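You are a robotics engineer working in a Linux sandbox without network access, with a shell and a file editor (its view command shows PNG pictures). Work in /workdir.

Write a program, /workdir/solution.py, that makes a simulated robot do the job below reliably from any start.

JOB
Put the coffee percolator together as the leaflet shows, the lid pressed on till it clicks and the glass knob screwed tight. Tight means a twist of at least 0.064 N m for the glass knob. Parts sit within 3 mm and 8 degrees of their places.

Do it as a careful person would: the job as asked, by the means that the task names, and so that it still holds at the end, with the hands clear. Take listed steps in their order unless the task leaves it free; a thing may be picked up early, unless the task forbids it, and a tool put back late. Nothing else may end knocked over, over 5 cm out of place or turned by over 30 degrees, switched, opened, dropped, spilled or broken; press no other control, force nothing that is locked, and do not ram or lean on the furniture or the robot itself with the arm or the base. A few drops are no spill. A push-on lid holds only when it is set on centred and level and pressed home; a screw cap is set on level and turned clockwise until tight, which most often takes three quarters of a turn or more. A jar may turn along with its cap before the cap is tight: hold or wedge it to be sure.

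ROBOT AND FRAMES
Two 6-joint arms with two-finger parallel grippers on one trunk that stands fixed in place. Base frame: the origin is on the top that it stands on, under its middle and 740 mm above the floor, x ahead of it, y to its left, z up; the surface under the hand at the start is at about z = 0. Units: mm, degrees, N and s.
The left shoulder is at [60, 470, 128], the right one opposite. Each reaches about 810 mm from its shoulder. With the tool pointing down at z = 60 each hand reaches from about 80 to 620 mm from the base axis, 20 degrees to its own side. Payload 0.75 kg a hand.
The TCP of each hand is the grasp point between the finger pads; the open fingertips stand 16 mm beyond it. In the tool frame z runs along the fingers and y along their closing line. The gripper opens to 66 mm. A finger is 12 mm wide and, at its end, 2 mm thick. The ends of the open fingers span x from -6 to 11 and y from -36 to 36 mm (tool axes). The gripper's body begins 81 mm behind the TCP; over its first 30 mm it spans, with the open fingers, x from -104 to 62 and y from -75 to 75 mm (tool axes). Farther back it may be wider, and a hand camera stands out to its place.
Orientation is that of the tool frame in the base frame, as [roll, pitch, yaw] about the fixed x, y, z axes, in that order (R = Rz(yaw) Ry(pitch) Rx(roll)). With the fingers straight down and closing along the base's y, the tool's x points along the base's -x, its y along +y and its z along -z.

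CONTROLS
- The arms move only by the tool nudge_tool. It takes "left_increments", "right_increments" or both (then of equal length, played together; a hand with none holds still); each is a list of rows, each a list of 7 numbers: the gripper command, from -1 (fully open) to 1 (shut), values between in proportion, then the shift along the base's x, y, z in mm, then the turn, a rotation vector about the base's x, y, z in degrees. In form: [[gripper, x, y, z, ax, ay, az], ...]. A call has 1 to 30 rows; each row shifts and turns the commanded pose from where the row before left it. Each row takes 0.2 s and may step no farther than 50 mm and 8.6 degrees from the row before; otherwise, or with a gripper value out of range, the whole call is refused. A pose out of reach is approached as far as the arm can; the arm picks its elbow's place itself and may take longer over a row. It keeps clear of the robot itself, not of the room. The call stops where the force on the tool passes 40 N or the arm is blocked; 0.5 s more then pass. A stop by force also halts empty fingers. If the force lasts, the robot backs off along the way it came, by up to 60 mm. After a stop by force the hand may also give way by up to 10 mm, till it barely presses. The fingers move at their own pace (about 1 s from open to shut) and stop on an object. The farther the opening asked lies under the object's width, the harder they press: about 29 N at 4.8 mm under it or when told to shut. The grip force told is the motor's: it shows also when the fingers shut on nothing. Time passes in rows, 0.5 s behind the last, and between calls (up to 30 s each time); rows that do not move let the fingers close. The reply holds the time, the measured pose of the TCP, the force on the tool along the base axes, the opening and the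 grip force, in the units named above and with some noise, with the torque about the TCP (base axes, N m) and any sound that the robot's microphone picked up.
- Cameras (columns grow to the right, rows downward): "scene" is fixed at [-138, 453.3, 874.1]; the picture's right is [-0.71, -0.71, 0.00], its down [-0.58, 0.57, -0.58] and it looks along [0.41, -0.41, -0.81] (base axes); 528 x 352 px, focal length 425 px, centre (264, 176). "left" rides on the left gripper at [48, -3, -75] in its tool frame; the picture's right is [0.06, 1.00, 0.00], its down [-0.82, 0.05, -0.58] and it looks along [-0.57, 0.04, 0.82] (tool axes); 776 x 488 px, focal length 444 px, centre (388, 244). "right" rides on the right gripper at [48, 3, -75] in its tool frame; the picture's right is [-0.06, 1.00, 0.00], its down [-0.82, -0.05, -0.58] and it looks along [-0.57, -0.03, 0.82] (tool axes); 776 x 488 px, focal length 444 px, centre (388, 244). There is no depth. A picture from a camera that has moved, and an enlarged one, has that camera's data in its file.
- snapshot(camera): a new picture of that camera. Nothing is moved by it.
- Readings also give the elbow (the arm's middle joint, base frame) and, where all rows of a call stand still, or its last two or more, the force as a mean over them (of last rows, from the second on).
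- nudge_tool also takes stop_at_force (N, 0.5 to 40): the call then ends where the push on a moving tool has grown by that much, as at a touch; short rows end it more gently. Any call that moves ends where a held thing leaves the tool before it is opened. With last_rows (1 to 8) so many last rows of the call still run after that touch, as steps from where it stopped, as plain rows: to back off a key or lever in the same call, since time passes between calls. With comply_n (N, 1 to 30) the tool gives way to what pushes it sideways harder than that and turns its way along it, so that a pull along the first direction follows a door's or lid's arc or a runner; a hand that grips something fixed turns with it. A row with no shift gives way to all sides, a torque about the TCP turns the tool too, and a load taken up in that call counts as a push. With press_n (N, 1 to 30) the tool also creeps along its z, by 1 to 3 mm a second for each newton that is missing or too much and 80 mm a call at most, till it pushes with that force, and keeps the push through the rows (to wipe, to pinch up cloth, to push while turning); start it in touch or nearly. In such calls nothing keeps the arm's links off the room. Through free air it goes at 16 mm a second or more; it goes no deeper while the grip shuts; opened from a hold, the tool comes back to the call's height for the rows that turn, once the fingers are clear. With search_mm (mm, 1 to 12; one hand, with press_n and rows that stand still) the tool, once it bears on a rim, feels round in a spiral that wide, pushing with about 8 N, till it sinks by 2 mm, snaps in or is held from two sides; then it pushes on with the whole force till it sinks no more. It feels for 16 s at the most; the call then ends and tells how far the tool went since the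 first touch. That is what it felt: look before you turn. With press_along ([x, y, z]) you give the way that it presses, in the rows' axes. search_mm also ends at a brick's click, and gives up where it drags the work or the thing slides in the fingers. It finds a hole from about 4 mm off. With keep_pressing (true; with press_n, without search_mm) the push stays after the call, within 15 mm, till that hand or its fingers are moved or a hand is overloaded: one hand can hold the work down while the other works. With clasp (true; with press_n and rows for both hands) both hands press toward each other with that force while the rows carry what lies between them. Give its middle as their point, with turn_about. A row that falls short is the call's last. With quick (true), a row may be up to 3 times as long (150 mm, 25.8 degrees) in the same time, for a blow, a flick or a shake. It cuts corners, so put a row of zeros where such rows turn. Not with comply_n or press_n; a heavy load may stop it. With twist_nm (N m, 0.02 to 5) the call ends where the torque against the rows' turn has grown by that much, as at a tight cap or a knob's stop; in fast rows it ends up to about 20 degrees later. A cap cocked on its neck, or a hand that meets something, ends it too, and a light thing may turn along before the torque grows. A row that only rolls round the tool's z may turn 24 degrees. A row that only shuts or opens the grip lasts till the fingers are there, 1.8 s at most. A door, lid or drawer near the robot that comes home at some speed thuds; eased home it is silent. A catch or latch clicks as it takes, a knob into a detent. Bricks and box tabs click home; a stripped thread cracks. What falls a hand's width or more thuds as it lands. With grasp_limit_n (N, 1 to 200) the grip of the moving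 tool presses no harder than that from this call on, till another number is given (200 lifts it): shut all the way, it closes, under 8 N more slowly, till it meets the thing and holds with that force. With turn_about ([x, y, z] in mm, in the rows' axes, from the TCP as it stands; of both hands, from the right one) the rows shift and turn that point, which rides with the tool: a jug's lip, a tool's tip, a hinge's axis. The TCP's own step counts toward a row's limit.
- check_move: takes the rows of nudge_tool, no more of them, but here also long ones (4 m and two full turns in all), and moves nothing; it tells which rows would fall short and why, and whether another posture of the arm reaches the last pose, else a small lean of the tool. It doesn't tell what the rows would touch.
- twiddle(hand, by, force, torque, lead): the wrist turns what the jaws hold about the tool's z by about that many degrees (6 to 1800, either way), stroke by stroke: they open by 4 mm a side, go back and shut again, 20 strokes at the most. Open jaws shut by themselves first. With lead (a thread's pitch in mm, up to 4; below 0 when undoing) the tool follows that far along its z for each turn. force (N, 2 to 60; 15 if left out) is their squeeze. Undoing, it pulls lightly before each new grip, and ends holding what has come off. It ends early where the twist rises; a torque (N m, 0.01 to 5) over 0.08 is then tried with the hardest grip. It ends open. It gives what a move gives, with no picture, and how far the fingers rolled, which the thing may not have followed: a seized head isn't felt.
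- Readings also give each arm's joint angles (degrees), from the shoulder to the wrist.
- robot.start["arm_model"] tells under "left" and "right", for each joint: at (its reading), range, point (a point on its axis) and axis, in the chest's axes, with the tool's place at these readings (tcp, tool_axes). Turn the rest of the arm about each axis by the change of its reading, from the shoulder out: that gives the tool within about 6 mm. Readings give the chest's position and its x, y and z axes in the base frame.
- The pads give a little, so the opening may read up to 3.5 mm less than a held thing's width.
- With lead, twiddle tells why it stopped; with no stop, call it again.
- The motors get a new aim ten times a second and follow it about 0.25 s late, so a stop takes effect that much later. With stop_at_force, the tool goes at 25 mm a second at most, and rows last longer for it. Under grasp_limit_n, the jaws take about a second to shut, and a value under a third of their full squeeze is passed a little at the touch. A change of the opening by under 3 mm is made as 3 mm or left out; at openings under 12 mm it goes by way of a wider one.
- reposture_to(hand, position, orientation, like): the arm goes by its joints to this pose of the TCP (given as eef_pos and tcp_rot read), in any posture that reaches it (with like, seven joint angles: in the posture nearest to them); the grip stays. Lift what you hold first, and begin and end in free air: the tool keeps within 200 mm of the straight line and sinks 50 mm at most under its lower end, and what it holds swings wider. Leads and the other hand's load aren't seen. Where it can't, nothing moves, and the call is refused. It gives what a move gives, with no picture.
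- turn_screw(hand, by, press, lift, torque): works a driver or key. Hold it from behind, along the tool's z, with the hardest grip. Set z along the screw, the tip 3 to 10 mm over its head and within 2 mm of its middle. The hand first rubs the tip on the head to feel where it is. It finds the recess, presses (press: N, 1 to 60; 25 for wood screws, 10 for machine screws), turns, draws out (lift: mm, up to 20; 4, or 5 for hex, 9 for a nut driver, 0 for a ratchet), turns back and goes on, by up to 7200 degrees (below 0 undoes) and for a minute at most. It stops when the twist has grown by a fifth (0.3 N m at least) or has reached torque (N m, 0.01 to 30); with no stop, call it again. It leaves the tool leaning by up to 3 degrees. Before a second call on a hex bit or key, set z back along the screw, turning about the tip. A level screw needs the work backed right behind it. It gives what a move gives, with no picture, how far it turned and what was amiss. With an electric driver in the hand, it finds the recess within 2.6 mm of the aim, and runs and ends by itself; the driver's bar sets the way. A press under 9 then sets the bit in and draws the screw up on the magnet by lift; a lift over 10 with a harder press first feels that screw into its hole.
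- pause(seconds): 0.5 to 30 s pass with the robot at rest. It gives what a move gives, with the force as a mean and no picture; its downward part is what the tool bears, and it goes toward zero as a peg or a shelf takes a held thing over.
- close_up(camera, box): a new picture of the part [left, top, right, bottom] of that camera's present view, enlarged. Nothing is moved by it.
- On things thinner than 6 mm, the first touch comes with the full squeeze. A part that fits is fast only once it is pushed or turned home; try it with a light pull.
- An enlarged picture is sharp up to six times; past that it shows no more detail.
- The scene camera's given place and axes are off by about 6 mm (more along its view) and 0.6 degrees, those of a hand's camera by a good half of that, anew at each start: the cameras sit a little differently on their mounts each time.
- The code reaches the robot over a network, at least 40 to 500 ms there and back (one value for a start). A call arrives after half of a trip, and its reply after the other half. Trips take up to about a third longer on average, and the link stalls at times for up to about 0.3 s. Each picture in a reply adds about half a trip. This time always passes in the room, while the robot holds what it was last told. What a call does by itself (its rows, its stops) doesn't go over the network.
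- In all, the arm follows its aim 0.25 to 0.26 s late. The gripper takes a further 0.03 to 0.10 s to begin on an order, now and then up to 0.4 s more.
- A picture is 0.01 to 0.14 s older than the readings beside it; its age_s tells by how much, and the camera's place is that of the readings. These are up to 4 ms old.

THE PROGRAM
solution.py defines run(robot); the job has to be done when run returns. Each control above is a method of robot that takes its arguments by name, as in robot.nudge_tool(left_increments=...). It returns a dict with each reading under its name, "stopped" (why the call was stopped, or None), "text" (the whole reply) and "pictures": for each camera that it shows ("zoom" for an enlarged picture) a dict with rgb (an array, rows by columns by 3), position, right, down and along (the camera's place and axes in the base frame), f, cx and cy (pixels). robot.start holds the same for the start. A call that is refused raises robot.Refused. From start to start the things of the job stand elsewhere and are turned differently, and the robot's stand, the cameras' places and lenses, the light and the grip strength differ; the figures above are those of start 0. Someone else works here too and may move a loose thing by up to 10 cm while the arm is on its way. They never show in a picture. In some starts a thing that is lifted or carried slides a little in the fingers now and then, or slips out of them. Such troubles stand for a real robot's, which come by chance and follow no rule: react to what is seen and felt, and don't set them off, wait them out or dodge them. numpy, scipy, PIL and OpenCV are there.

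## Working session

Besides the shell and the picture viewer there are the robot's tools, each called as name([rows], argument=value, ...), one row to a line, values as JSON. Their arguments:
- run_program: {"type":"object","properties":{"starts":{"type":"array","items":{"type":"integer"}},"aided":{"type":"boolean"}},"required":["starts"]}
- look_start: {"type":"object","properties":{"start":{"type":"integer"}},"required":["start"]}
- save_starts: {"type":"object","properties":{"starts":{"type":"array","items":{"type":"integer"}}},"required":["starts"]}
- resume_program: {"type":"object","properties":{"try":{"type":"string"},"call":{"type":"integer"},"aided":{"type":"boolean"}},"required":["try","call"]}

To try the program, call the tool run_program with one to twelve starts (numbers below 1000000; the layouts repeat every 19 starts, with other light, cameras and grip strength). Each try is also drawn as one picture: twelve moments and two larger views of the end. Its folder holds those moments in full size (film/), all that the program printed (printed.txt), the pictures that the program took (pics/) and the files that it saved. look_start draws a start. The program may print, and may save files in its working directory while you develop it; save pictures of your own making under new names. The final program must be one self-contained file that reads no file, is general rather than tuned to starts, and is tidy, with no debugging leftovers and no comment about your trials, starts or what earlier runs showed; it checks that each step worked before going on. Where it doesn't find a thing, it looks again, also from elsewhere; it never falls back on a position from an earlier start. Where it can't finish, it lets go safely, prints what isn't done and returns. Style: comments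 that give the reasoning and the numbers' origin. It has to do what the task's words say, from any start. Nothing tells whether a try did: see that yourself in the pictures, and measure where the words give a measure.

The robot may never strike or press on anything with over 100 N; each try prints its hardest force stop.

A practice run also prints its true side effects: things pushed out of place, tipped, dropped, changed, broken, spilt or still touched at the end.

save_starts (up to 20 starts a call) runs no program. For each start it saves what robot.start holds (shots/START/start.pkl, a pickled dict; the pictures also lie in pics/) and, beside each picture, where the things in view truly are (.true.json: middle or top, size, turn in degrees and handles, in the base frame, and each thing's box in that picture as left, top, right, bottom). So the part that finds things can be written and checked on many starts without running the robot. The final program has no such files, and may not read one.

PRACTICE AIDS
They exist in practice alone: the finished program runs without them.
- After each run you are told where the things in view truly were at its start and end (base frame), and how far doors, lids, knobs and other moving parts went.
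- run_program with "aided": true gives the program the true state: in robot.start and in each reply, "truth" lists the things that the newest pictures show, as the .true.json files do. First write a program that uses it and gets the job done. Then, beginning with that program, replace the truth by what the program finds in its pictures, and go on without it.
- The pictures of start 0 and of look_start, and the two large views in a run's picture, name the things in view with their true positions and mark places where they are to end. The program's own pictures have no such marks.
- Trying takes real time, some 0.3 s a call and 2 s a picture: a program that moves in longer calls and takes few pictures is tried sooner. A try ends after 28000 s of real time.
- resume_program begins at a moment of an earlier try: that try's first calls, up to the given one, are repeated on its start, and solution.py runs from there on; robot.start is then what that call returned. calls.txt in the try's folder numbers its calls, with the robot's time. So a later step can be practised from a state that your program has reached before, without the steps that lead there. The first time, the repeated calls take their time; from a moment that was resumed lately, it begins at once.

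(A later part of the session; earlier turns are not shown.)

```bash
cd /workdir; cat src/c_arm.py
```

```text
# ---------------------------------------------------------------------------
# The arms.
# ---------------------------------------------------------------------------

JOINT_AXES = np.eye(3)[[2, 1, 1, 0, 1, 0]]
TOOL_AT_REST = np.array([[0, 0, 1.0], [0, 1, 0], [-1, 0, 0]])
# The joints' ranges, narrowed so that the elbow stays bent and clear of what stands
# behind the shoulder, and the wrist is never straight.
LOWEST = np.array([-170, -52, 35, -85, 10, -172])
HIGHEST = np.array([170, 66, 170, 85, 122, 172])
# Where parts are held: mid-pad, 6 mm from the fingers' ends (tool frame).
PAD = np.array([2.5, 0, 10.5])

TRAY = 5.0  # height of the trays' floors

Shot = namedtuple("Shot", "raw joints opening")
Fix = namedtuple("Fix", "name joints point axis height weight")


def tool_axes(heading, tilt):
    """The tool pointing down with its camera looking toward the heading, then tilted that way."""
    return turn([0, 0, heading]) @ turn([0, -tilt, 0]) @ np.diag([-1.0, 1, -1])


def camera_axes(raw):
    return np.array([raw["right"], raw["down"], raw["along"]]).T


class Linkage:
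    """An arm's geometry, and what lies between its readings and its true pose."""

    # Zero errors of five joints, sag of four (degrees), turn of the camera on its
    # mount (degrees) and height of the shoulder (mm): how large each may be.
    DOUBT = np.array([2, 2, 2.5, 2.5, 2.5, 1, 1, 1, 1, 0.4, 0.4, 0.4, 2])

    def __init__(self, start, side):
        model = start["arm_model"][side]
        points = np.array(model["point"])
        upper = points[3] - points[1]
        self.shoulder = points[1] + np.round(start["chest position"])
        self.upper, self.fore = np.linalg.norm(upper), np.linalg.norm(points[5] - points[3])
        self.hand = np.linalg.norm(model["tcp"] - points[5])
        # The elbow stands off the upper arm's line by this angle.
        self.crank = 90 - model["at"][1] - np.degrees(np.arcsin(upper[2] / self.upper))
        self.links = np.zeros((6, 3))
        self.links[1] = turn([0, self.crank, 0]) @ UP * self.upper
        self.links[3, 0], self.links[5, 0] = self.fore, self.hand
        self.errors = np.zeros(len(self.DOUBT))
        self.origin = np.zeros(3)

    def chain(self, joints):
        """The pose that the readings give for these joints, and what a weight at the TCP asks of each."""
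        place, axes, hinges = self.shoulder, np.eye(3), []
        for axis, degrees, link in zip(JOINT_AXES, joints - [0, 0, 90, 0, 0, 0], self.links):
            hinges.append((place, axes @ axis))
            axes = axes @ turn(axis * degrees)
            place = place + axes @ link
        levers = [(place - at)[0] * axis[1] - (place - at)[1] * axis[0] for at, axis in hinges]
        return place, axes @ TOOL_AT_REST, np.array(levers)

    def solve(self, place, axes):
        """The joints for a pose as the readings give it, elbow up; out of reach, the arm is straight."""
        wrist = place - self.hand * axes[:, 2] - self.shoulder
        out, span = flat(wrist), np.linalg.norm(wrist)
        cosine = (self.upper ** 2 + span ** 2 - self.fore ** 2) / (2 * self.upper * span)
        lift = np.arctan2(wrist[2], out) + np.arccos(np.clip(cosine, -1, 1))
        slope = bearing([out - self.upper * np.cos(lift), wrist[2] - self.upper * np.sin(lift)])
        forearm = turn([0, 0, bearing(wrist)]) @ turn([0, -slope, 0])
        rest = Rotation.from_matrix(forearm.T @ axes @ TOOL_AT_REST.T).as_euler("XYX", degrees=True)
        shoulder = 90 - self.crank - np.degrees(lift)
        return np.array([bearing(wrist), shoulder, 90 - shoulder - slope, *rest])

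    def bend(self, joints):
        """What each joint truly has beyond its reading; sag goes with the lever, per 400 mm."""
        return np.r_[0, self.errors[:5]] + np.r_[0, self.errors[5:9], 0] * self.chain(joints)[2] / 400

    def pose(self, joints):
        place, axes, _ = self.chain(joints + self.bend(joints))
        return place + self.origin + self.errors[12] * UP, axes

    def joints(self, place, axes):
        true = self.solve(place - self.origin - self.errors[12] * UP, axes)
        return true - self.bend(true - self.bend(true))

    def room(self, place, axes):
        """Degrees left to the nearest joint limit; below 0 the pose can't be had."""
        joints = self.joints(place, axes)
        return min((joints - LOWEST).min(), (HIGHEST - joints).min())

    def outward(self, point):
        return bearing(point - self.shoulder)


class Arm:
    """Moves, grip and camera of one arm, in true coordinates as far as they are known."""

    def __init__(self, robot, side):
        self.robot, self.side = robot, side
        self.sign = 1 if side == "left" else -1
        self.linkage = Linkage(robot.start, side)
        self.read(robot.start)
        raw = robot.start["pictures"][side]
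        place, axes, _ = self.linkage.chain(self.joints)
        self.mount = axes.T @ (raw["position"] - place), axes.T @ camera_axes(raw)
        self.mount_shift, self.seen = np.zeros(3), []
        self.grip, self.held = -1.0, None
        # A soft joint with friction comes to rest at its aim plus a bias, short of that by
        # a dead band.  Both are learnt move by move (degrees; one Kalman filter a joint).
        self.aim, self.bias = self.joints, np.zeros(6)
        self.band = np.array([0.45, 0.7, 0.5, 0.12, 0.12, 0.3])
        self.spread = np.array([np.diag([1, (band / 2) ** 2]) for band in self.band])

    def read(self, reply):
        self.reply = reply
        axes = Rotation.from_euler("xyz", reply[self.side + "_tcp_rot"], degrees=True).as_matrix()
        self.joints = self.linkage.solve(np.array(reply[self.side + "_eef_pos"]), axes)
        self.opening = reply[self.side + "_gripper_width"]

    @property
    def axes(self):
        return self.linkage.pose(self.joints)[1]

    def where(self, point=PAD):
        """Where a point of the tool frame is."""
        place, axes = self.linkage.pose(self.joints)
        return place + axes @ point

    # -- moving

    def send(self, rows, **options):
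        rows = [[float(self.grip), *map(float, row)] for row in rows]
        self.read(self.robot.nudge_tool(**{self.side + "_increments": rows}, **options))
        return self.reply["stopped"]

    def forget_aim(self):
        """After a stop or a press the robot's aim is somewhere near where the arm is."""
        self.aim = self.joints - self.bias
        self.spread[:, 0, 0] += 1

    def follow(self, path, idle=(), **options):
        """Go through the joint positions, leading each joint by its dead band.

        Idle joints are aimed at the middle of theirs, where they stick best."""
        start = before = self.joints
        lead = np.clip(self.aim + self.bias - start, -self.band, self.band)
        lead[list(idle)] = 0
        place, axes, _ = self.linkage.chain(self.aim)
        rows = []
        for joints in path:
            lead = np.clip(lead + 30 * (joints - before), -self.band, self.band)
            before, self.aim = joints, joints - self.bias + lead
            new_place, new_axes, _ = self.linkage.chain(self.aim)
            row = np.r_[new_place - place, turn_of(new_axes @ axes.T)]
            pieces = 1 + int(max(np.linalg.norm(row[:3]) / 49, np.linalg.norm(row[3:]) / 8.5))
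            rows += [row / pieces] * pieces
            place, axes = new_place, new_axes
        for first in range(0, len(rows), 30):
            if self.send(rows[first:first + 30], **options):
                self.forget_aim()
                raise Trouble(f"the {self.side} arm was stopped: {self.reply['stopped']}")
        self.learn(self.joints - start, lead / self.band)

    def learn(self, moved, leads):
        far = np.abs(moved).max()
        for j, lead in enumerate(leads):
            # The bias is mostly sag, which changes as the arm travels.
            self.spread[j] += np.diag([(0.01 * far) ** 2 + 0.02 ** 2, (0.002 * far) ** 2])
            surprise = self.joints[j] - self.aim[j] - self.bias[j] + lead * self.band[j]
            # Only a joint that slid, or one that stuck although it was led, tells anything.
            if abs(lead) > 0.99 and (moved[j] * lead > 0.12 or surprise * lead < 0):
                row = np.array([1, -lead])
                gain = self.spread[j] @ row / (row @ self.spread[j] @ row + 0.1 ** 2)
                self.bias[j] += gain[0] * surprise
                self.band[j] = max(0.03, self.band[j] + gain[1] * surprise)
                self.spread[j] -= np.outer(gain, row @ self.spread[j])

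    def go(self, goal, axes=None, point=PAD, pace=25.0, **options):
        """Bring a point of the tool to the goal, at up to "pace" mm a row.

        The way is an arc about the shoulder, and the tool turns about the vertical the way
        round that the wrist allows, so what it holds stays upright."""
        axes = self.axes if axes is None else axes
        ends, leans = [], []
        for place, frame in ((self.where(point), self.axes), (goal, axes)):
            heading, outward = bearing(frame[:, 1]) - 90, self.linkage.outward(place)
            roll = self.linkage.joints(place - frame @ point, frame)[5]
            ends.append([flat(place - self.linkage.shoulder), outward, place[2],
                         wrap(heading - outward + roll) - roll])
            leans.append(turn([0, 0, -heading]) @ frame)

        def pose_at(share):
            out, outward, height, aside = np.add(ends[0], share * np.subtract(ends[1], ends[0]))
            frame = turn([0, 0, outward + aside]) @ turn(share * turn_of(leans[1] @ leans[0].T)) @ leans[0]
            place = self.linkage.shoulder * LEVEL + turn([0, 0, outward]) @ [out, 0, height]
            return place - frame @ point, frame

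        # Rows are eased in and out, which makes the middle ones half as long again.
        poses = [pose_at(share) for share in np.linspace(0, 1, 9)]
        rows = 1 + int(12 * max(max(np.linalg.norm(a[0] - b[0]) / pace,
                                    np.linalg.norm(turn_of(a[1] @ b[1].T)) / 6)
                                for a, b in zip(poses, poses[1:])))
        legs = 1 + rows // 30
        shares = np.linspace(0, 1, rows // legs + 2)[1:]
        for leg in range(legs):
            self.follow([self.linkage.joints(*pose_at((leg + s * s * (3 - 2 * s)) / legs)) for s in shares],
                        **options)

    def leaning(self, goal, axes, point=PAD):
        """These axes, leant away from the shoulder by as little as brings the goal within reach."""
        hinge = turn([0, 0, self.linkage.outward(goal)]) @ [0, -1, 0]
        for degrees in range(15):
            leant = turn(degrees * hinge) @ axes
            if self.linkage.room(goal - leant @ point, leant) >= 0:
                return leant
        return axes

    def rise(self, height, **options):
        """Go straight up by that much, or as far toward it as the arm reaches."""
        place, axes = self.linkage.pose(self.joints)
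        while height > 0 and self.linkage.room(place + height * UP, axes) < -3:
            height -= 5
        if height > 0:
            self.go(self.where() + height * UP, **options)

    def edge(self, goal, point, joints, rows=1, **options):
        """Bring a point of the tool to the goal by these joints alone, the others left stuck."""
        def place(change):
            tried = self.joints.copy()
            tried[joints] += change
            tcp, axes = self.linkage.pose(tried)
            return tcp + axes @ point

        # Two joints can only set it level-wise.
        counts = LEVEL if len(joints) == 2 else 1
        change = np.zeros(6)
        change[joints] = least_squares(lambda c: (place(c) - goal) * counts, np.zeros(len(joints))).x
        self.follow([self.joints + change * (k + 1) / rows for k in range(rows)],
                    set(range(6)) - set(joints), **options)

    def settle(self, goal, axes, point=PAD, within=0.3, height_within=1.0):
        """Creep up on a pose.  The wrist has far less friction, so it does the last millimetres."""
        for _ in range(8):
            miss = goal - self.where(point)
            if flat(miss) > 3 or abs(miss[2]) > 6 or np.linalg.norm(turn_of(axes @ self.axes.T)) > 1.2:
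                self.go(goal, axes, point, pace=10)
            elif abs(miss[2]) > height_within:
                self.edge(goal, point, [1, 3, 4])
            elif flat(miss) > within:
                self.edge(goal, point, [3, 4])
            else:
                break

    def open(self, width):
        self.grip, self.held = max(1 - width / 33, -1), None
        self.send([[0] * 6])

    def shut(self):
        self.grip = 1
        self.send([[0] * 6])

    # -- looking

    def camera(self, joints):
        """The camera's true place and axes; its mount turns about the pads, which fix its place."""
        place, axes = self.linkage.pose(joints)
        twist = turn(self.linkage.errors[9:12])
        return place + axes @ (PAD + twist @ (self.mount[0] + self.mount_shift - PAD)), axes @ twist @ self.mount[1]

    def shoot(self, centre=None, radius=None):
        """A new picture, enlarged to a ball about the centre if one is given."""
        size = np.array([776, 488])
        if centre is None:
            raw = self.robot.snapshot(camera=self.side)["pictures"][self.side]
        else:
            whole = Picture(self.robot.start["pictures"][self.side], *self.camera(self.joints))
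            half = size / 2 * np.clip(radius * whole.scale(centre) / (size[1] / 2), 1 / 6, 1)
            middle = np.clip(whole.project(centre), half, size - half)
            box = [float(v) for v in (*(middle - half), *(middle + half))]
            raw = self.robot.close_up(camera=self.side, box=box)["pictures"]["zoom"]
        # The picture's own data tell where the joints stood, should they have crept.
        axes = camera_axes(raw) @ self.mount[1].T
        self.joints = self.linkage.solve(raw["position"] - axes @ self.mount[0], axes)
        return Shot(raw, self.joints, self.opening)

    def view(self, shot):
        picture = Picture(shot.raw, *self.camera(shot.joints))
        self.mask(picture, shot.joints, shot.opening)
        return picture

    def mask(self, picture, joints, opening):
        place, axes = self.linkage.pose(joints)
        for corners in on_fingers(FINGER, opening) + on_fingers(FINGER_MOUNT, opening):
            picture.hide(place + corners @ axes.T)

    def look(self, centre=None, radius=None):
        return self.view(self.shoot(centre, radius))

    def find_fingers(self, shots):
        """Correct the camera's place on its mount, which is some mm off, by where the fingers show."""
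        found = sorted((finger_shift(Picture(shot.raw, *self.mount), shot.opening) for shot in shots),
                       key=lambda result: -result[1])
        self.mount_shift = -np.median([shift for shift, _ in found[:3]], axis=0)

    def remember(self, name, shot, sighting):
        """Keep a sighting of a part at rest, in the camera's own frame, to calibrate on."""
        place, axes = self.camera(shot.joints)
        ring_height = SHAPES[name][0].z
        self.seen.append(Fix(name, shot.joints, axes.T @ (sighting.foot + ring_height * sighting.axis - place),
                             axes.T @ sighting.axis, ring_height + (0 if name == "pot" else TRAY),
                             sighting.match * sighting.seen ** 2))

    def calibrate(self):
        """Find the linkage's errors: a part stands upright, at a known height, and in one place."""
        def misses(errors, fixes):
            self.linkage.errors = errors
            rows = []
            for fix in fixes:
                place, axes = self.camera(fix.joints)
                rows.append([*(place + axes @ fix.point - fix.height * UP), *np.degrees(axes @ fix.axis)[:2] / 0.6])
            rows, names = np.array(rows), np.array([fix.name for fix in fixes])
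            weights = np.array([fix.weight for fix in fixes])
            for name in set(names):
                rows[names == name, :2] -= np.average(rows[names == name, :2], 0, weights[names == name])
            return rows * weights[:, None]

        def solve(fixes):
            return least_squares(lambda e: np.r_[misses(e, fixes).ravel(), e / self.linkage.DOUBT],
                                 self.linkage.errors, loss="soft_l1", max_nfev=30).x

        # The worst sighting is left out while it misses by over 4 mm: a mistake, or a thing moved.
        fixes = list(self.seen)
        while True:
            if len(fixes) < 3:
                raise Trouble(f"the {self.side} camera sees too few parts")
            sizes = np.linalg.norm(misses(solve(fixes), fixes), axis=1)
            if sizes.max() < 4:
                return sizes
            del fixes[sizes.argmax()]
```

```bash
cd /workdir; cat src/d_job.py; cat src/z_dev.py; cat w/mk.sh w/lg.sh w/m.py w/lib.py
```

```text
# ---------------------------------------------------------------------------
# The job.
# ---------------------------------------------------------------------------

RIM = 135.0  # height of the pot
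TIP = 140.0  # height of the stem's tip once it stands in the pot

# radius, height: the part's size.  hold, width: how high over its foot it is gripped,
# and how wide it is there.  tilt: the tool's, leaning away from the shoulder for reach
# with the camera on the upper side, from where it looks down on the part.
# entry: the height of its foot at which it meets what it goes on or into.
# release: the height at which it is let go; the fingers fit 30 mm into the pot, and
# what is threaded on the stem slides the rest.  seat: the height at which it ends.
Part = namedtuple("Part", "radius height hold width tilt entry release seat")
PARTS = {
    "stem": Part(25, 135, 116, 8, -20, 10, 5.5, 5),
    "spring": Part(7.5, 16, 9.5, 15, -20, TIP, 102, 55),
    "basket": Part(44, 42, 33, 14, -20, TIP, 78, 71),
    "filter": Part(38.5, 16, 10.5, 22, -20, 112, 101, 74),
    "spreader": Part(47, 19, 15.3, 18, -20, TIP, 111, 108),
    "lid": Part(58, 32, 25, 36, -10, RIM, 129, 127.5),
    "knob": Part(18, 32, 18.5, 32, 0, 159, 156, 153),
}
LARGE = ["pot", "lid", "spreader", "basket", "filter"]
RADIUS = {"pot": 55, **{name: part.radius for name, part in PARTS.items()}}

# Survey poses of the left arm (mirrored for the right): x, y, how far the camera is turned
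# from looking outward, tilt.  They cover its half of the table and work every wrist joint.
SURVEY = [(115, 235, 75, -12), (230, 260, 55, -15), (240, 200, 160, -20), (210, 320, -50, -15),
          (170, 100, -5, -10), (270, 100, -20, -10)]
# Views of the pot's mouth: degrees off the vertical toward the shoulder, distance, the tool's
# tilt, and the camera's turns to choose from.  The second is from above, the last from afar.
SIDEWAYS, ABOVE, AFAR = (35, 210, 0, [-15, 15]), (12, 180, -33, [-165, 165]), (55, 300, 18, [0])

# The outside of the gripper's body, as the task gives it, and of the wrist behind it.
BODY = np.array([[x, y, z] for x in (-104, -50, 0, 62) for y in (-75, 0, 75) for z in (-81, -111)]
                + [[x, y, -200] for x in (-45, 45) for y in (-45, 45)])


def ring(centre, radius, axis=UP):
    u, v = across(axis, np.array([1.0, 0, 0]))
    around = np.linspace(0, 2 * np.pi, 24, endpoint=False)[:, None]
    return centre + radius * (np.cos(around) * u + np.sin(around) * v)


def good(sighting, match=0.6):
    return sighting.match >= match and sighting.seen >= 0.25


def upright(name, sighting):
    """The sighting stood on end about its main circle, which is what is measured best."""
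    return sighting._replace(foot=sighting.foot + SHAPES[name][0].z * (sighting.axis - UP), axis=UP)


class Job:
    def __init__(self, robot):
        self.robot = robot
        self.arms = [Arm(robot, "left"), Arm(robot, "right")]
        self.lying = {}          # where the parts stand that are not in yet
        self.pot = None          # the middle of the pot's foot
        self.tip = np.zeros(3)   # the stem's tip off the pot's axis
        self.done = []

    def other(self, arm):
        return self.arms[arm is self.arms[0]]

    # -- finding things

    def take_station(self, arm, station):
        x, y, aside, tilt = station
        place = np.array([x, y * arm.sign, 240.0])
        arm.go(place, tool_axes(arm.linkage.outward(place) + aside * arm.sign, tilt), pace=35)

    def tour(self, arm):
        shots = []
        for station in SURVEY:
            self.take_station(arm, station)
            shots.append(arm.shoot())
        return shots

    @staticmethod
    def sweep(arm, picture, name, heights, count, lean):
        """Search one picture over the arm's half of the table, or for the pot over its middle."""
        middle = np.array([240.0, 0 if name == "pot" else 240 * arm.sign, 0])
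        return search(picture, name, middle, 200, heights, count, lean)

    def learn_arm(self, arm, shots):
        """Calibrate the arm on the large parts; until then they seem up to 25 mm and 6 degrees off."""
        arm.find_fingers(shots)
        for shot in shots:
            picture, kept = arm.view(shot), {}
            found = [(name, sighting) for name in LARGE
                     for sighting in self.sweep(arm, picture, name, range(-20, 31, 10), 2, 5)]
            for name, sighting in sorted(found, key=lambda pair: -pair[1].match):
                # One thing in the picture is one part: the one that it matches best.
                ray = unit(sighting.foot + SHAPES[name][0].z * sighting.axis - picture.position)
                if good(sighting, 0.72) and name not in kept and all(angle(ray, r) > 6 for r in kept.values()):
                    kept[name] = ray
                    arm.remember(name, shot, sighting)
        arm.calibrate()
        pots = self.votes("pot", [(arm, shots)], range(-15, 16, 10), 3)
        if not pots:
            raise Trouble("the pot is not to be seen")
        # It is at the pot that the arm has to be most exact.
        for view in (ABOVE, SIDEWAYS, AFAR):
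            self.watch(arm, pots[0].foot * LEVEL + RIM * UP, view)
            shots.append(arm.shoot(pots[0].foot * LEVEL + RIM * UP, 85))
            for sighting in search(arm.view(shots[-1]), "pot", pots[0].foot * LEVEL, 30, range(-15, 16, 6), 2, 3)[:1]:
                if good(sighting):
                    arm.remember("pot", shots[-1], sighting)
        arm.calibrate()
        return self.votes("pot", [(arm, shots[-3:])], [0])[0].foot

    def votes(self, name, tours, heights, lean=0.5):
        """The places where a part shows, the one that most pictures agree on first."""
        taken = {} if name == "pot" else {"pot": self.pot, **{key: s.foot for key, s in self.lying.items()}}
        found = [upright(name, s) for arm, shots in tours for shot in shots
                 for s in self.sweep(arm, arm.view(shot), name, heights, 2 if name in LARGE else 5, lean)]
        found = [s for s in found if good(s, 0.5) and min(heights) - 7 < s.foot[2] < max(heights) + 7
                 and all(key == name or flat(s.foot - foot) > RADIUS[key] for key, foot in taken.items())]
        places = []
        while found:
            groups = [[t for t in found if flat(t.foot - s.foot) < 8] for s in found]
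            group = max(groups, key=lambda members: sum(t.match ** 3 for t in members))
            places.append(Sighting(np.median([t.foot for t in group], axis=0), UP,
                                   sum(t.match ** 3 for t in group), len(group)))
            found = [s for s in found if flat(s.foot - places[-1].foot) > 15]
        return places

    def survey(self):
        self.take_station(self.arms[1], SURVEY[0])
        tours, pots = [], []
        for arm in self.arms:
            shots = self.tour(arm)
            tours.append((arm, list(shots)))
            pots.append(self.learn_arm(arm, shots))
        # Both arms are to mean the same place by the same numbers, at least near the pot.
        self.pot = (pots[0] + pots[1]) / 2 * LEVEL
        for arm, pot in zip(self.arms, pots):
            arm.linkage.origin += (self.pot - pot) * LEVEL
        for name in sorted(PARTS, key=lambda key: -RADIUS[key]):
            places = self.votes(name, tours, [TRAY])
            if places:
                self.lying[name] = places[0]

    # -- choosing poses

    def clearance(self, arm, place, axes, opening, but=None):
        """The least gap between the hand at this pose and what stands about, in mm."""
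        fingers = np.concatenate(on_fingers(FINGER[:5], opening))
        points = place + np.r_[BODY, fingers] @ axes.T
        # Each as an upright cylinder: the arm's base, the camera's pole, the parts.
        things = [(arm.linkage.shoulder, 75, 190), (arm.linkage.shoulder, 115, 25), (np.zeros(3), 45, 400)]
        things += [(thing.foot, RADIUS[name], thing.foot[2] + PARTS[name].height)
                   for name, thing in self.lying.items() if name != but]
        if but != "pot":
            # Handle and spout reach 101 mm from the pot's axis, whichever way they point.
            things += [(self.pot, 101, RIM), (self.pot, 58, 160)]
        gaps = [np.maximum(np.hypot(*(points - centre)[:, :2].T) - radius, points[:, 2] - top).min()
                for centre, radius, top in things]
        # The leaflet stands at least 70 mm behind the parts and leans back by one in two.
        return min(*gaps, (self.front + 70 + 0.5 * points[:, 2] - points[:, 0]).min())

    def worth(self, arm, axes, places, point, opening, but):
        """How well the tool, so turned, reaches all the places and keeps clear; below -500 not at all."""
        tcps = [place - axes @ point for place in places]
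        room = min(arm.linkage.room(tcp, axes) for tcp in tcps)
        gap = min(self.clearance(arm, tcp, axes, opening, but) for tcp in tcps)
        return (min(gap, 30) + 0.5 * min(room, 12) + (room < 0) * (10 * room - 1000)
                - 0.05 * abs(arm.linkage.joints(tcps[0], axes)[3]))

    @staticmethod
    def watch(arm, target, view):
        slant, distance, tilt, asides = view
        outward = arm.linkage.outward(target)
        eye = target + turn([0, 0, outward]) @ turn([0, -slant, 0]) @ UP * distance
        axes = tool_axes(outward + min(asides, key=lambda aside: abs(aside + arm.joints[5])), tilt)
        goal = eye + axes @ (PAD - arm.mount[0])
        arm.go(goal, arm.leaning(goal, axes))

    def stand_by(self, arm):
        """Wait on the arm's own side, looking at the pot's mouth between the open fingers."""
        self.watch(arm, self.pot + RIM * UP, AFAR)

    # -- single steps

    def sight(self, arm, name, guess, reach, rise=2.0, lean=0.5, match=0.55):
        """Measure a part in an enlarged picture; None if it is not within reach of the guess."""
        part = PARTS[name]
        picture = arm.look(guess.foot + part.height / 2 * guess.axis,
                           max(part.radius, 0.35 * part.height) + reach + 4)
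        if name == "spring":
            rise, lean = 0.1, 0.1
        found = [fit(picture, SHAPES[name], guess.foot, guess.axis, min(4.0, 0.3 * part.radius), lean, rise)]
        found += search(picture, name, guess.foot, reach, [0], 2, lean, guess.axis)
        best = max(found, key=lambda s: s.match * min(s.seen, 0.3))
        return best if good(best, match) else None

    def sight_pot(self, arm):
        """Bring the pot's place up to date; returns its rim's middle as this camera has it."""
        for radius, half in ((68, 10), (200, 130), (68, 10)):
            picture = arm.look(self.pot + RIM * UP, radius)
            found = search(picture, "pot", self.pot, half, [-3, 3], 2, 1.0)
            if found and good(found[0]):
                rim = found[0].foot + RIM * found[0].axis
                if half == 10:
                    return picture, rim
                self.pot = rim * LEVEL
        raise Trouble("the pot is not to be seen")

    def pick(self, arm, name, tried):
        part, thing = PARTS[name], self.lying[name]
        opening = part.width + (14 if name == "spring" else 26)
        high = max(160 - part.hold, 65)

        def plan():
            grip = thing.foot + part.hold * thing.axis
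            options = [turn(swing(UP, thing.axis)) @ tool_axes(arm.linkage.outward(grip) + aside, part.tilt)
                       for aside in range(-165, 166, 15)]
            worths = [self.worth(arm, axes, [grip, grip + high * UP], PAD, opening, name)
                      - 15 * any(abs(axes[:, 1] @ old[:, 1]) > 0.8 for old in tried) for axes in options]
            if max(worths) < -500:
                raise Trouble(f"the {name} is out of reach")
            self.note("heading", np.argmax(worths) * 15 - 165, max(worths))
            return grip, options[np.argmax(worths)]

        grip, axes = plan()
        tried.append(axes)
        arm.open(66)
        arm.go(grip + high * UP, axes)
        for gap, reach in ((high, 15), (part.height - part.hold + 25, 6), (0, 4)):
            if gap < high:
                if gap == 0:
                    arm.open(opening)
                arm.go(grip + gap * UP, axes, pace=12)
                if gap == 0:
                    arm.settle(grip, axes, within=0.7)
            thing = self.sight(arm, name, thing, reach, 3.0, 5.0 if name == "knob" else 0.7)
            if thing is None:
                raise Trouble(f"the {name} is not where it was")
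            self.lying[name] = thing
            grip = thing.foot + part.hold * thing.axis
        arm.settle(grip, axes, within=0.6, height_within=0.8)
        place, axes = arm.linkage.pose(arm.joints)
        arm.shut()
        if not part.width - 4.5 < arm.opening < part.width + 1.5:
            raise Trouble(f"the grip on the {name} is {arm.opening} mm wide")
        arm.held = (axes.T @ (thing.foot - place)) * [1, 0, 1], axes.T @ thing.axis
        del self.lying[name]
        arm.rise(high)
        self.check_hold(arm, name)

    @staticmethod
    def holding(arm):
        foot, axis = arm.held
        return Sighting(arm.where(foot), arm.axes @ axis, 0, 0)

    def check_hold(self, arm, name):
        seen = self.sight(arm, name, self.holding(arm), 5, 2.0, 2.0, 0.45)
        if seen is None:
            raise Trouble(f"the {name} is not seen in the hand")
        place, axes = arm.linkage.pose(arm.joints)
        arm.held = axes.T @ (seen.foot - place), axes.T @ seen.axis

    def drift(self, arm, name, rim):
        """By how much the held part truly lies off where the arm has it, reckoned from the pot."""
        part, watcher = PARTS[name], self.other(arm)
        # Deep in the pot the stem's foot can't be told from the ring that it goes into.
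        if self.holding(arm).foot[2] > 100:
            self.check_hold(arm, name)
        held = self.holding(arm)
        middle = self.pot + RIM * UP
        # Each estimate is sharp across its line of sight and vague along it.
        total, weights = np.zeros(3), np.eye(3) / 2.0 ** 2
        for camera in [arm] if name in ("stem", "spring") else [arm, watcher]:
            picture = camera.look(middle + 10 * UP, 70)
            if camera is arm:
                seen, free = held, picture.free.copy()
                for edge in SHAPES[name]:
                    picture.hide(ring(held.foot + edge.z * held.axis, edge.r + 1.5, held.axis))
                pot = fit(picture, SHAPES["pot"], self.pot, UP, 6, 0.3, 3)
                if not good(pot):
                    continue
                origin = pot.foot + RIM * pot.axis
            else:
                arm.mask(picture, arm.joints, arm.opening)
                origin = rim
                seen = fit(picture, SHAPES[name], held.foot + rim - middle, held.axis, 6, 1.0, 4)
                if not good(seen, 0.5):
                    continue
            ray = seen.foot - picture.position
            along = 0.1 * np.linalg.norm(ray) / part.radius + 0.3
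            weight = np.eye(3) / 0.2 ** 2 + np.outer(unit(ray), unit(ray)) * (along ** -2 - 0.2 ** -2)
            self.note(name, camera.side, seen.foot - origin + middle - held.foot, angle(seen.axis, held.axis))
            total += weight @ (seen.foot - origin + middle - held.foot)
            weights += weight
        return np.linalg.solve(weights, total)

    def note(self, *what):
        pass

    def put(self, arm, name):
        part, watcher = PARTS[name], self.other(arm)
        self.stand_by(watcher)
        _, rim = self.sight_pot(watcher)
        if flat(rim - self.pot) > 3:
            self.pot = rim * LEVEL
        line = self.pot + self.tip * (name in ("spring", "basket", "filter", "spreader"))
        over = max(part.entry, TIP if name != "stem" else RIM) + 14
        foot, axis = arm.held
        # Stand the part upright, then choose how to turn it about the vertical.
        level = turn(swing(arm.axes @ axis, UP)) @ arm.axes
        options = [turn([0, 0, arm.linkage.outward(line) + aside - bearing(level[:, 1]) + 90]) @ level
                   for aside in ([-165, 165] if part.tilt else [-60, 0, 60])]
        axes = min(options, key=lambda a: abs(arm.linkage.joints(line + over * UP - a @ foot, a)[5] - arm.joints[5]))
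        here = arm.where(foot) * LEVEL + (over + 6) * UP
        arm.go(here, arm.leaning(here, turn([0, 0, arm.linkage.outward(here) - arm.linkage.outward(line)]) @ axes, foot), foot)
        arm.go(line + (over + 6) * UP, arm.leaning(line + (over + 6) * UP, axes, foot), foot)

        drift = np.zeros(3)
        heights = [over, part.entry + 5]
        for height in heights:
            for _ in range(5):
                axes = turn(swing(axes @ arm.held[1], UP)) @ axes
                goal = line + height * UP - drift
                arm.settle(goal, arm.leaning(goal, axes, arm.held[0]), arm.held[0])
                drift = self.drift(arm, name, rim)
                miss = arm.where(arm.held[0]) + drift - line - height * UP
                self.note(name, "miss", miss, "drift", drift)
                if flat(miss) < (0.45 if height == heights[-1] else 2.5) and miss[2] < 2.5:
                    break
        foot = arm.held[0]
        depth = max(part.entry - 8, part.release)
        arm.edge(line + depth * UP - drift, foot, [1, 3, 4], rows=6)
        self.note(name, "entered", arm.where(foot) + drift - line - depth * UP, arm.reply[arm.side + "_wrist_force"])
        if depth > part.release:
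            arm.go(line + part.release * UP - drift, axes, foot, pace=6)
            self.note(name, "down", arm.where(foot) + drift - line - part.release * UP, arm.reply[arm.side + "_wrist_force"])
        if name == "lid":
            arm.send([[0] * 6] * 10, press_n=28, press_along=[0, 0, -1])
            arm.forget_aim()
            self.note(arm.reply["text"])
        if name == "knob":
            arm.read(self.robot.twiddle(hand=arm.side, by=720, torque=0.12, lead=2))
            arm.forget_aim()
            self.note(arm.reply["text"])
        arm.open(part.width + 9)
        arm.rise(max(175 - arm.where()[2], 35), pace=12)
        arm.open(66)

    def inspect(self, arm, name):
        """Look into the pot from above: how the part lies off its seat, or None if it is not there."""
        part = PARTS[name]
        top = max(RIM, part.seat + part.height)
        self.watch(arm, self.pot + top * UP, ABOVE)
        if name in ("lid", "knob"):
            picture, rim = arm.look(self.pot + RIM * UP, 68), self.pot + RIM * UP
        else:
            picture, rim = self.sight_pot(arm)
            tip = fit(picture, [Edge(1.9, 0, LIGHT), Edge(3, 0, -LIGHT)], rim + (TIP - RIM) * UP + self.tip, UP, 2.5, 0.1, 0.1)
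            self.note("tip", tip.foot - rim, tip.match)
            if good(tip):
                self.tip = (tip.foot - rim) * LEVEL
        seat = rim + (part.seat - RIM) * UP
        seen = self.sight(arm, name, Sighting(seat, UP, 0, 0), 5, 5.0, 2.0)
        self.note(name, "seated", seen and (seen.foot - seat, angle(seen.axis, UP), seen.match))

    def run(self):
        self.survey()
        self.front = max(thing.foot[0] for thing in self.lying.values())
        for name in PARTS:
            arm = self.arms[int(self.lying[name].foot[1] < self.pot[1])]
            self.pick(arm, name, [])
            self.put(arm, name)
            self.inspect(arm, name)
            self.stand_by(arm)


def run(robot):
    try:
        Job(robot).run()
    except Trouble as trouble:
        print("Not done:", trouble)


# ---- development layer
import time, pickle, traceback
np.set_printoptions(precision=2, suppress=True, linewidth=170)
DEV = dict(n=0, log=open("log.txt", "w"), tiles=[], truth={}, robot=None, recs=[])
def dlog(*a):
    print(*a, file=DEV["log"]); DEV["log"].flush()
Job.note = lambda self, *a: dlog("   ", *a)
_fit = fit
def fit(picture, edges, *a, **k):
    s = _fit(picture, edges, *a, **k)
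    if hasattr(picture, "fits"): picture.fits.append((edges, s))
    return s
def flush():
    for n, pic, tag in DEV["tiles"]:
        d = pic.rgb.astype("u1").copy()
        cs, _ = cv2.findContours(pic.free, cv2.RETR_LIST, cv2.CHAIN_APPROX_SIMPLE); cv2.drawContours(d, cs, -1, (255, 0, 255), 1)
        best = {}
        for e, s in pic.fits:
            if id(e) not in best or s.match * min(s.seen, .3) > best[id(e)][1].match * min(best[id(e)][1].seen, .3): best[id(e)] = (e, s)
        txt = tag
        for e, s in best.values():
            txt += " %.2f/%.2f" % (s.match, s.seen)
            for p in pic.project(outline(e, s.foot, s.axis, pic.position)[0]):
                if abs(p).max() < 5000: cv2.circle(d, (int((p[0] - .5) * 16), int((p[1] - .5) * 16)), 22, (255, 0, 0), -1, cv2.LINE_AA, 4)
        cv2.putText(d, "%d %s" % (n, txt), (5, 22), 0, .7, (0, 255, 0), 2)
        cv2.imwrite("d%03d.jpg" % n, d[..., ::-1], [1, 85]); dlog("      pic", n, txt)
    DEV["tiles"] = []
_look = Arm.look
def look(self, *a, **k):
    flush(); shot = self.shoot(*a, **k); pic = self.view(shot); pic.fits = []; DEV["n"] += 1
    DEV["tiles"].append((DEV["n"], pic, self.side[0] + " " + DEV.get("tag", "")))
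    DEV["recs"].append(dict(n=DEV["n"], tag=DEV.get("tag", ""), side=self.side, call=DEV["robot"].calls, pos=pic.position, axes=pic.axes, f=pic.f, c=pic.centre,
                            pose=self.linkage.pose(shot.joints), w=shot.opening, fits=pic.fits, held=self.held))
    return pic
Arm.look = look
def wrap_step(cls, nm):
    f = getattr(cls, nm)
    def g(self, *a, **k):
        flush(); names = [x for x in a if isinstance(x, str)]; old = DEV.get("tag", ""); DEV["tag"] = nm + " " + " ".join(names)
        dlog("==", DEV["tag"], "call", DEV["robot"].calls, "t", self.arms[0].reply["clock"], self.arms[1].reply["clock"], "cpu %.0f" % time.process_time())
        try: return f(self, *a, **k)
        except Trouble as t:
            flush(); dlog("!! ", DEV["tag"], t); raise
        finally: flush(); DEV["tag"] = old
    setattr(cls, nm, g)
for nm in ("survey", "pick", "put", "inspect", "press_lid", "screw", "refind", "let_go"):
    if hasattr(Job, nm): wrap_step(Job, nm)
_cal = Arm.calibrate
def calibrate(self):
    m = _cal(self); dlog("cal", self.side, len(self.seen), len(m), "".join(f.name[0] for f in self.seen), np.round(m, 1), self.linkage.errors, self.mount_shift); return m
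Arm.calibrate = calibrate
_votes = Job.votes
def votes(self, name, *a, **k):
    v = _votes(self, name, *a, **k); dlog("votes", name, [(np.round(s.foot).tolist(), round(float(s.match), 2), s.seen) for s in v[:3]]); return v
Job.votes = votes
_sight = Job.sight
def sight(self, arm, name, guess, *a, **k):
    s = _sight(self, arm, name, guess, *a, **k)
    dlog("    sight", name, s and (s.foot, s.foot - guess.foot, np.degrees(s.axis[:2]), round(float(s.match), 2)), "pad", arm.where(), "w", arm.opening); return s
Job.sight = sight
_edge = Arm.edge
def edge(self, goal, point, joints, *a, **k):
    q = self.joints; m0 = goal - self.where(point); _edge(self, goal, point, joints, *a, **k)
    dlog("        edge", joints, m0, "->", goal - self.where(point), "dq", self.joints - q)
Arm.edge = edge
class Proxy:
    def __init__(s, r): s.r = r; s.start = r.start; s.Refused = r.Refused; s.calls = 0
    def __getattr__(s, k):
        def f(**kw):
            s.calls += 1; r = getattr(s.r, k)(**kw)
            extra = [l for l in r["text"].split("\n") if not l.startswith(("left", "right", "clock", "chest")) and k not in ("snapshot", "close_up") and l.strip()]
            if extra or r.get("stopped"): dlog("  >>", s.calls, k, r.get("stopped"), " | ".join(extra)[:300])
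            return r
        return f
_run = run
def run(robot):
    DEV["robot"] = Proxy(robot)
    try: _run(DEV["robot"])
    except Exception: dlog(traceback.format_exc()); print("CRASH", traceback.format_exc()[-150:])
    finally:
        flush(); dlog("end cpu %.0f" % time.process_time())
        for r in DEV["recs"]: r["fits"] = [([tuple(x) for x in e], tuple(s)) for e, s in r["fits"]]
        pickle.dump(DEV["recs"], open("recs.pkl", "wb"))
#!/bin/bash
cd /workdir
if [ "$1" = final ]; then cat src/[a-y]_*.py > solution.py; else cat src/[a-z]_*.py > solution.py; fi
python3 -m py_compile solution.py && wc -l solution.py; rm -rf __pycache__
#!/bin/bash
grep -v "  pic " /workdir/runs/$1/log.txt | sed 's/array//g; s/np.float64//g; s/\(\.[0-9][0-9]\)[0-9]*/\1/g; s/  */ /g' | cut -c1-${2:-190}
import sys,cv2,glob; sys.path.insert(0,'/workdir/w')
from plot import grid
d=glob.glob('/workdir/runs/'+sys.argv[1])[0]; ns=[]
for a in sys.argv[2:]:
    ns+=list(range(int(a.split('-')[0]),int(a.split('-')[-1])+1))
import os; ims=[cv2.imread(f"{d}/d{n:03d}.jpg") for n in ns if os.path.exists(f"{d}/d{n:03d}.jpg")]; ims=[i for i in ims if i is not None]
c=2 if len(ims)<=4 else 3 if len(ims)<=12 else 4
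cv2.imwrite('/workdir/w/a.png',grid([cv2.resize(i,None,fx=2/c,fy=2/c,interpolation=cv2.INTER_AREA) for i in ims],c))
import pickle,glob,sys,time
sys.path.insert(0,'/workdir/w')
for f in sorted(glob.glob('/workdir/src/[a-y]_*.py')): exec(compile(open(f).read(),f,'exec'))
from plot import *
np.set_printoptions(precision=2,suppress=True,linewidth=170)
NAMES={'percolator pot':'pot','pump stem':'stem','coil spring':'spring','coffee basket':'basket','mesh filter':'filter','water spreader':'spreader','percolator lid':'lid','glass knob':'knob'}
def draw(pic,items,mask=True):
    d=pic.rgb.astype('u1').copy()
    if mask:
        cs,_=cv2.findContours(pic.free,cv2.RETR_LIST,cv2.CHAIN_APPROX_SIMPLE); cv2.drawContours(d,cs,-1,(255,0,255),1)
    for edges,s in items:
        for p in pic.project(outline(edges,s.foot,s.axis,pic.position)[0]):
            if abs(p).max()<5000: cv2.circle(d,(int((p[0]-.5)*16),int((p[1]-.5)*16)),14,(255,0,0),-1,cv2.LINE_AA,4)
    return d[...,::-1].copy()
def rawpic(raw,p,R,w):
    pic=Picture(raw,np.array(raw['position']),np.array([raw['right'],raw['down'],raw['along']]).T)
    for s in (-1,1): pic.hide(p+finger_corners(w,s,2.5)@R.T)
    return pic
```

```bash
cd /workdir; w/lg.sh 011_start3 200 | grep -v "edge" | tail -120; ls runs/011_start3 | head -80
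```

```text
== survey call 0 t 0.0 0.0 cpu 0
cal left 9 9 fssfsfspp [0.7 0.7 1.6 1.6 0.4 1.1 1.3 0.5 0.3] [-0.07 0.52 -3.44 0.06 -0.42 0.29 -0.66 -0.28 -0.14 0.01 0.41 -0.01 0.07] [2.4 1.77 0.78]
votes pot [([175.0, 5.0, -0.0], 1.48, 2)]
cal left 12 12 fssfsfsppppp [0.7 0.8 1.6 2.1 0.6 1.1 1.4 0.2 0.3 0.8 0.4 1.7] [-0.14 0.29 -3.44 0.14 -0.27 0.34 -0.19 -0.28 -0.24 -0.04 0.45 -0.01 0.29] [2.4 1.77 0.78]
votes pot [([174.0, 6.0, 1.0], 2.07, 3)]
cal right 8 8 lbllblbp [0.9 1.9 0.7 0.5 1.7 0.5 1.4 0.5] [ 0.47 -0.06 -3.88 -3.06 0.17 0.44 -0.25 0.09 -0.14 0.17 0.03 0.01 -0.16] [-3.52 2.04 2.11]
votes pot [([202.0, 2.0, 0.0], 0.73, 1)]
cal right 11 11 lbllblbpppp [0.8 1.8 0.7 1. 1.7 0.6 1.4 0.6 0.6 0.6 1.6] [ 0.37 -0.19 -3.87 -3.02 0.03 0.48 0.07 0.11 -0.21 0.23 0.07 0. -0.06] [-3.52 2.04 2.11]
votes pot [([202.0, 2.0, 0.0], 2.96, 4)]
votes lid [([230.0, -187.0, 5.0], 3.73, 4)]
votes spreader [([238.0, 288.0, 5.0], 3.68, 4), ([103.0, -173.0, 3.0], 0.29, 1)]
votes basket [([101.0, -179.0, 5.0], 2.44, 3)]
votes filter [([124.0, 262.0, 4.0], 2.98, 3)]
votes stem [([286.0, 199.0, 4.0], 3.33, 4)]
votes knob [([154.0, -336.0, 3.0], 1.93, 3), ([293.0, -148.0, 5.0], 0.15, 1)]
votes spring [([140.0, 189.0, 5.0], 2.85, 3), ([456.0, 103.0, 5.0], 0.32, 1), ([329.0, 114.0, 5.0], 0.16, 1)]
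== pick stem call 43 t 61.9 119.1 cpu 32
 heading -15 35.64
 sight stem (([285.79, 198.9 , 4.79]), ([-0.67, -0.58, 0.39]), ([ 0.17, -0.49]), 0.75) pad [287.93 200.61 184.76] w 65.9
 sight stem (([285.95, 198.83, 4.84]), ([ 0.16, -0.08, 0.05]), ([ 0.17, -0.46]), 0.76) pad [284.47 196.47 166.26] w 65.9
 sight stem (([285.81, 198.37, 4.59]), ([-0.14, -0.46, -0.25]), ([ 0.14, -0.49]), 0.72) pad [285.96 198.11 120.97] w 34.0
 sight stem (([285.58, 198.77, 65.27]), ([-0.26, 0.12, 0.05]), ([ 0.72, -1.22]), 0.66) pad [286.72 197.09 181.7 ] w 6.5
== put stem call 58 t 148.0 119.1 cpu 32
 sight stem (([188.68, 3.52, 149.03]), ([0.7 , 0. , 0.67]), ([ 0.25, -0.81]), 0.66) pad [189.21 1.74 264.68] w 6.5
 stem left [-0.67 1.09 -1.26] 0.0
 stem miss [ 0.22 0.85 -0.89] drift [-0.64 1.06 -0.92]
 stem left [0.03 1.49 1.39] 0.0
 stem miss [0.58 0.72 1.27] drift [0.02 1.5 1.07]
 stem left [-0.13 1.51 1.53] 0.0
 stem miss [ 0.57 -0.84 0.14] drift [-0.15 1.52 1.17]
 stem left [0.08 1.33 1.38] 0.0
 stem miss [1.56 0.42 0.33] drift [0.07 1.33 1.05]
 stem left [0.24 1.58 1.4 ] 0.0
 stem miss [ 0.29 -1.22 0.35] drift [0.22 1.58 1.08]
 stem left [0.17 1.57 1.34] 0.0
 stem miss [ 0.17 0.95 -0.02] drift [0.16 1.58 1.03]
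 stem entered [-0.18 -1.37 1.86] [-0.4, 2.1, 1.0]
== inspect stem call 121 t 215.7 149.3 cpu 33
 tip [0.47 0.77 5.01] 1.0
 sight stem (([188.6 , 3.04, 0.05]), ([ 0.5 , 0.04, -5.57]), ([ 0.24, -0.43]), 0.84) pad [180.68 31.26 220.63] w 65.9
 stem seated (([ 0.5 , 0.04, -5.57]), (0.49), (0.83))
== pick spring call 126 t 228.4 149.3 cpu 33
 heading 165 35.14
 sight spring (([140.12, 189.34, 5.01]), ([0.07, 0.3 , 0. ]), ([-0., -0.]), 0.61) pad [140.24 191.19 167.03] w 65.9
 sight spring (([139.51, 188.66, 5.03]), ([-0.61, -0.68, 0.02]), ([-0., -0.]), 0.66) pad [141.53 193.79 43.96] w 65.9
 sight spring (([139.28, 188.52, 5.02]), ([-0.23, -0.14, -0.01]), ([-0., -0.]), 0.62) pad [140.95 187.38 15.29] w 29.1
 sight spring (([132.72, 181.34, 157.41]), ([ 0.47, -2.02, -0.01]), ([2.38, 1.25]), 0.55) pad [133.09 183.79 166.37] w 12.9
== put spring call 151 t 263.4 149.3 cpu 34
 sight spring (([188.22, 5.9 , 153.18]), ([ 1.05, 0.91, -0.01]), ([0.59, 0.22]), 0.54) pad [187.89 7.01 162.2 ] w 12.9
 spring left [-0.21 1.21 0.66] 0.0
 spring miss [-0.27 2.61 -0.36] drift [-0.21 1.22 0.46]
 sight spring (([188.17, 4.05, 152.88]), ([ 0.11, -0.14, -0.01]), ([0.44, 0.33]), 0.53) pad [187.86 5.2 161.64] w 12.9
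 spring left [0.12 1.43 1.07] 0.0
 spring miss [-0. 1.02 -0.42] drift [0.11 1.46 0.7 ]
 sight spring (([188.09, 2.4 , 144.62]), ([ 0.4 , -0.36, 0. ]), ([-0.13, 0.25]), 0.58) pad [187.66 3.61 153.12] w 12.9
 spring left [-0.05 1.45 1.12] 0.0
 spring miss [-0.25 -0.61 0.35] drift [-0.05 1.49 0.73]
 sight spring (([188.93, 2.27, 144.28]), ([ 0.36, -1.1 , -0.02]), ([-0.03, -0.07]), 0.54) pad [188.49 4.26 152.64] w 12.9
 spring left [-0.16 1.56 0.9 ] 0.0
 spring miss [ 0.49 -0.64 -0.11] drift [-0.16 1.58 0.61]
 sight spring (([188.63, 2.8 , 143.58]), ([0.36, 0.37, 0. ]), ([ 0.17, -0.02]), 0.55) pad [188.24 3.99 151.8 ] w 12.9
 spring left [-0.06 1.46 1.06] 0.0
 spring miss [ 0.28 -0.2 -0.72] drift [-0.07 1.49 0.7 ]
 spring entered [-0.93 0.45 0.57] [-1.8, 2.8, 0.2]
 spring down [-0.95 1.26 0.27] [-0.3, 0.4, 2.1]
== inspect spring call 210 t 316.6 264.7 cpu 35
 tip [0.41 0.8 5.01] 1.0
 sight spring None pad [175.93 30.41 217.93] w 65.5
 spring seated None
== pick basket call 215 t 329.3 264.7 cpu 35
 heading 150 35.13
 sight basket (([ 99.96, -178.29, 4.84]), ([-1.12, 0.95, 0.04]), ([-0.04, -0.05]), 1.0) pad [ 99.58 -180.48 166.78] w 65.9
 sight basket (([ 99.01, -177.99, 4.6 ]), ([-0.96, 0.3 , -0.25]), ([-0.02, -0.12]), 1.0) pad [ 100.72 -180.96 74.86] w 65.9
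 sight basket (([ 98.39, -177.68, 4.46]), ([-0.62, 0.3 , -0.14]), ([ 0.04, -0.19]), 1.0) pad [ 99.32 -177.7 38.12] w 40.1
 sight basket (([ 102.76, -172.04, 133.62]), ([-0.91, -1.12, -0.41]), ([-0.82, -0.82]), 0.84) pad [ 102.85 -171.97 166.55] w 12.2
== put basket call 241 t 329.3 363.2 cpu 35
 sight basket (([189.29, 3.91, 153.27]), ([ 0.8 , -0.98, -0.12]), ([-0.28, 0.04]), 0.9) pad [189.65 4.58 186.17] w 12.2
 basket left [ 1.3 -5.54 0.7 ] 0.17
 basket miss [ 2.36 -5.6 0.27] drift [ 1.1 -4.81 1.1 ]
 sight basket (([188.34, 8.68, 152.6 ]), ([0.49, 0.02, 0.25]), ([-0.55, 0.26]), 0.86) pad [188.55 9.46 185.51] w 12.2
 basket left [ 0.97 -5.38 0.84] 0.30
 basket miss [ 0.9 -0.57 -0.19] drift [ 0.79 -4.72 1.21]
 sight basket (([187.91, 8.06, 144.37]), ([ 0.61, -0.34, 0.11]), ([-0.15, -0.06]), 0.87) pad [188.35 8.66 177.27] w 12.2
 basket left [ 1.19 -5.41 0.68] 0.29
 basket miss [ 0.69 -1.22 0.46] drift [ 1.01 -4.74 1.09]
 sight basket (([187.66, 8.72, 145.51]), ([ 0.49, -0. , 0.45]), ([-0.1 , -0.38]), 0.87) pad [188.12 9.14 178.42] w 12.2
 basket left [ 1.09 -5.18 0.93] 0.31
 basket miss [ 0.35 -0.34 1.81] drift [ 0.93 -4.56 1.3 ]
 sight basket (([188.55, 9.05, 143.74]), ([0.4 , 0.19, 0.2 ]), ([-0.31, 0.09]), 0.87) pad [188.91 9.72 176.66] w 12.2
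 basket left [ 1.03 -5.6 0.77] 0.38
 basket miss [ 1.16 -0.39 -0.07] drift [ 0.84 -4.92 1.18]
 sight basket (([187.47, 9.22, 143.63]), ([ 0.53, -0. , 0.18]), ([-0.01, 0.01]), 0.89) pad [187.99 9.85 176.55] w 12.2
 basket left [ 0.96 -5.53 0.67] 0.38
 basket miss [ 0.02 -0.16 -0.29] drift [ 0.78 -4.85 1.08]
 basket entered [-0.9 0.72 4.46] [-0.3, -2.2, 3.2]
 >> 313 nudge_tool stopped in row 14 (right hand): the force on the tool passed its limit at 44 N (the readings are from after the stop); the commanded pose is now the measured one stops so far: 1, th
!! put basket the right arm was stopped: stopped in row 14 (right hand): the force on the tool passed its limit at 44 N (the readings are from after the stop); the commanded pose is now the measured o
end cpu 37
calls.txt
d001.jpg
d002.jpg
d003.jpg
d004.jpg
d005.jpg
d006.jpg
d007.jpg
d008.jpg
d009.jpg
d010.jpg
d011.jpg
d012.jpg
d013.jpg
d014.jpg
d015.jpg
d016.jpg
d017.jpg
d018.jpg
d019.jpg
d020.jpg
d021.jpg
d022.jpg
d023.jpg
d024.jpg
d025.jpg
d026.jpg
d027.jpg
d028.jpg
d029.jpg
d030.jpg
d031.jpg
d032.jpg
d033.jpg
d034.jpg
d035.jpg
d036.jpg
d037.jpg
d038.jpg
d039.jpg
d040.jpg
d041.jpg
d042.jpg
d043.jpg
d044.jpg
d045.jpg
d046.jpg
d047.jpg
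d048.jpg
d049.jpg
d050.jpg
d051.jpg
d052.jpg
d053.jpg
d054.jpg
film
film.png
log.txt
pics
printed.txt
recs.pkl
solution.py
```

```bash
cd /workdir; grep "pic " runs/011_start3/log.txt | tail -24; python3 w/m.py 011_start3 35 36 52 53 54 51
```

```text
      pic 31 l inspect spring 0.35/1.00
      pic 32 r pick basket 1.00/1.00
      pic 33 r pick basket 1.00/0.78
      pic 34 r pick basket 1.00/0.53
      pic 35 r pick basket 0.84/0.40
      pic 36 l put basket 0.90/1.00
      pic 37 r put basket 0.90/0.40
      pic 38 r put basket 0.00/0.00
      pic 39 l put basket 0.92/0.46
      pic 40 r put basket 0.86/0.40
      pic 41 r put basket 0.00/0.00
      pic 42 l put basket 0.95/0.46
      pic 43 r put basket 0.87/0.40
      pic 44 r put basket 0.00/0.00
      pic 45 l put basket 0.94/0.48
      pic 46 r put basket 0.87/0.41
      pic 47 r put basket 0.00/0.00
      pic 48 l put basket 0.95/0.46
      pic 49 r put basket 0.87/0.41
      pic 50 r put basket 0.00/0.00
      pic 51 l put basket 0.92/0.47
      pic 52 r put basket 0.89/0.41
      pic 53 r put basket 0.00/0.00
      pic 54 l put basket 0.93/0.47
```

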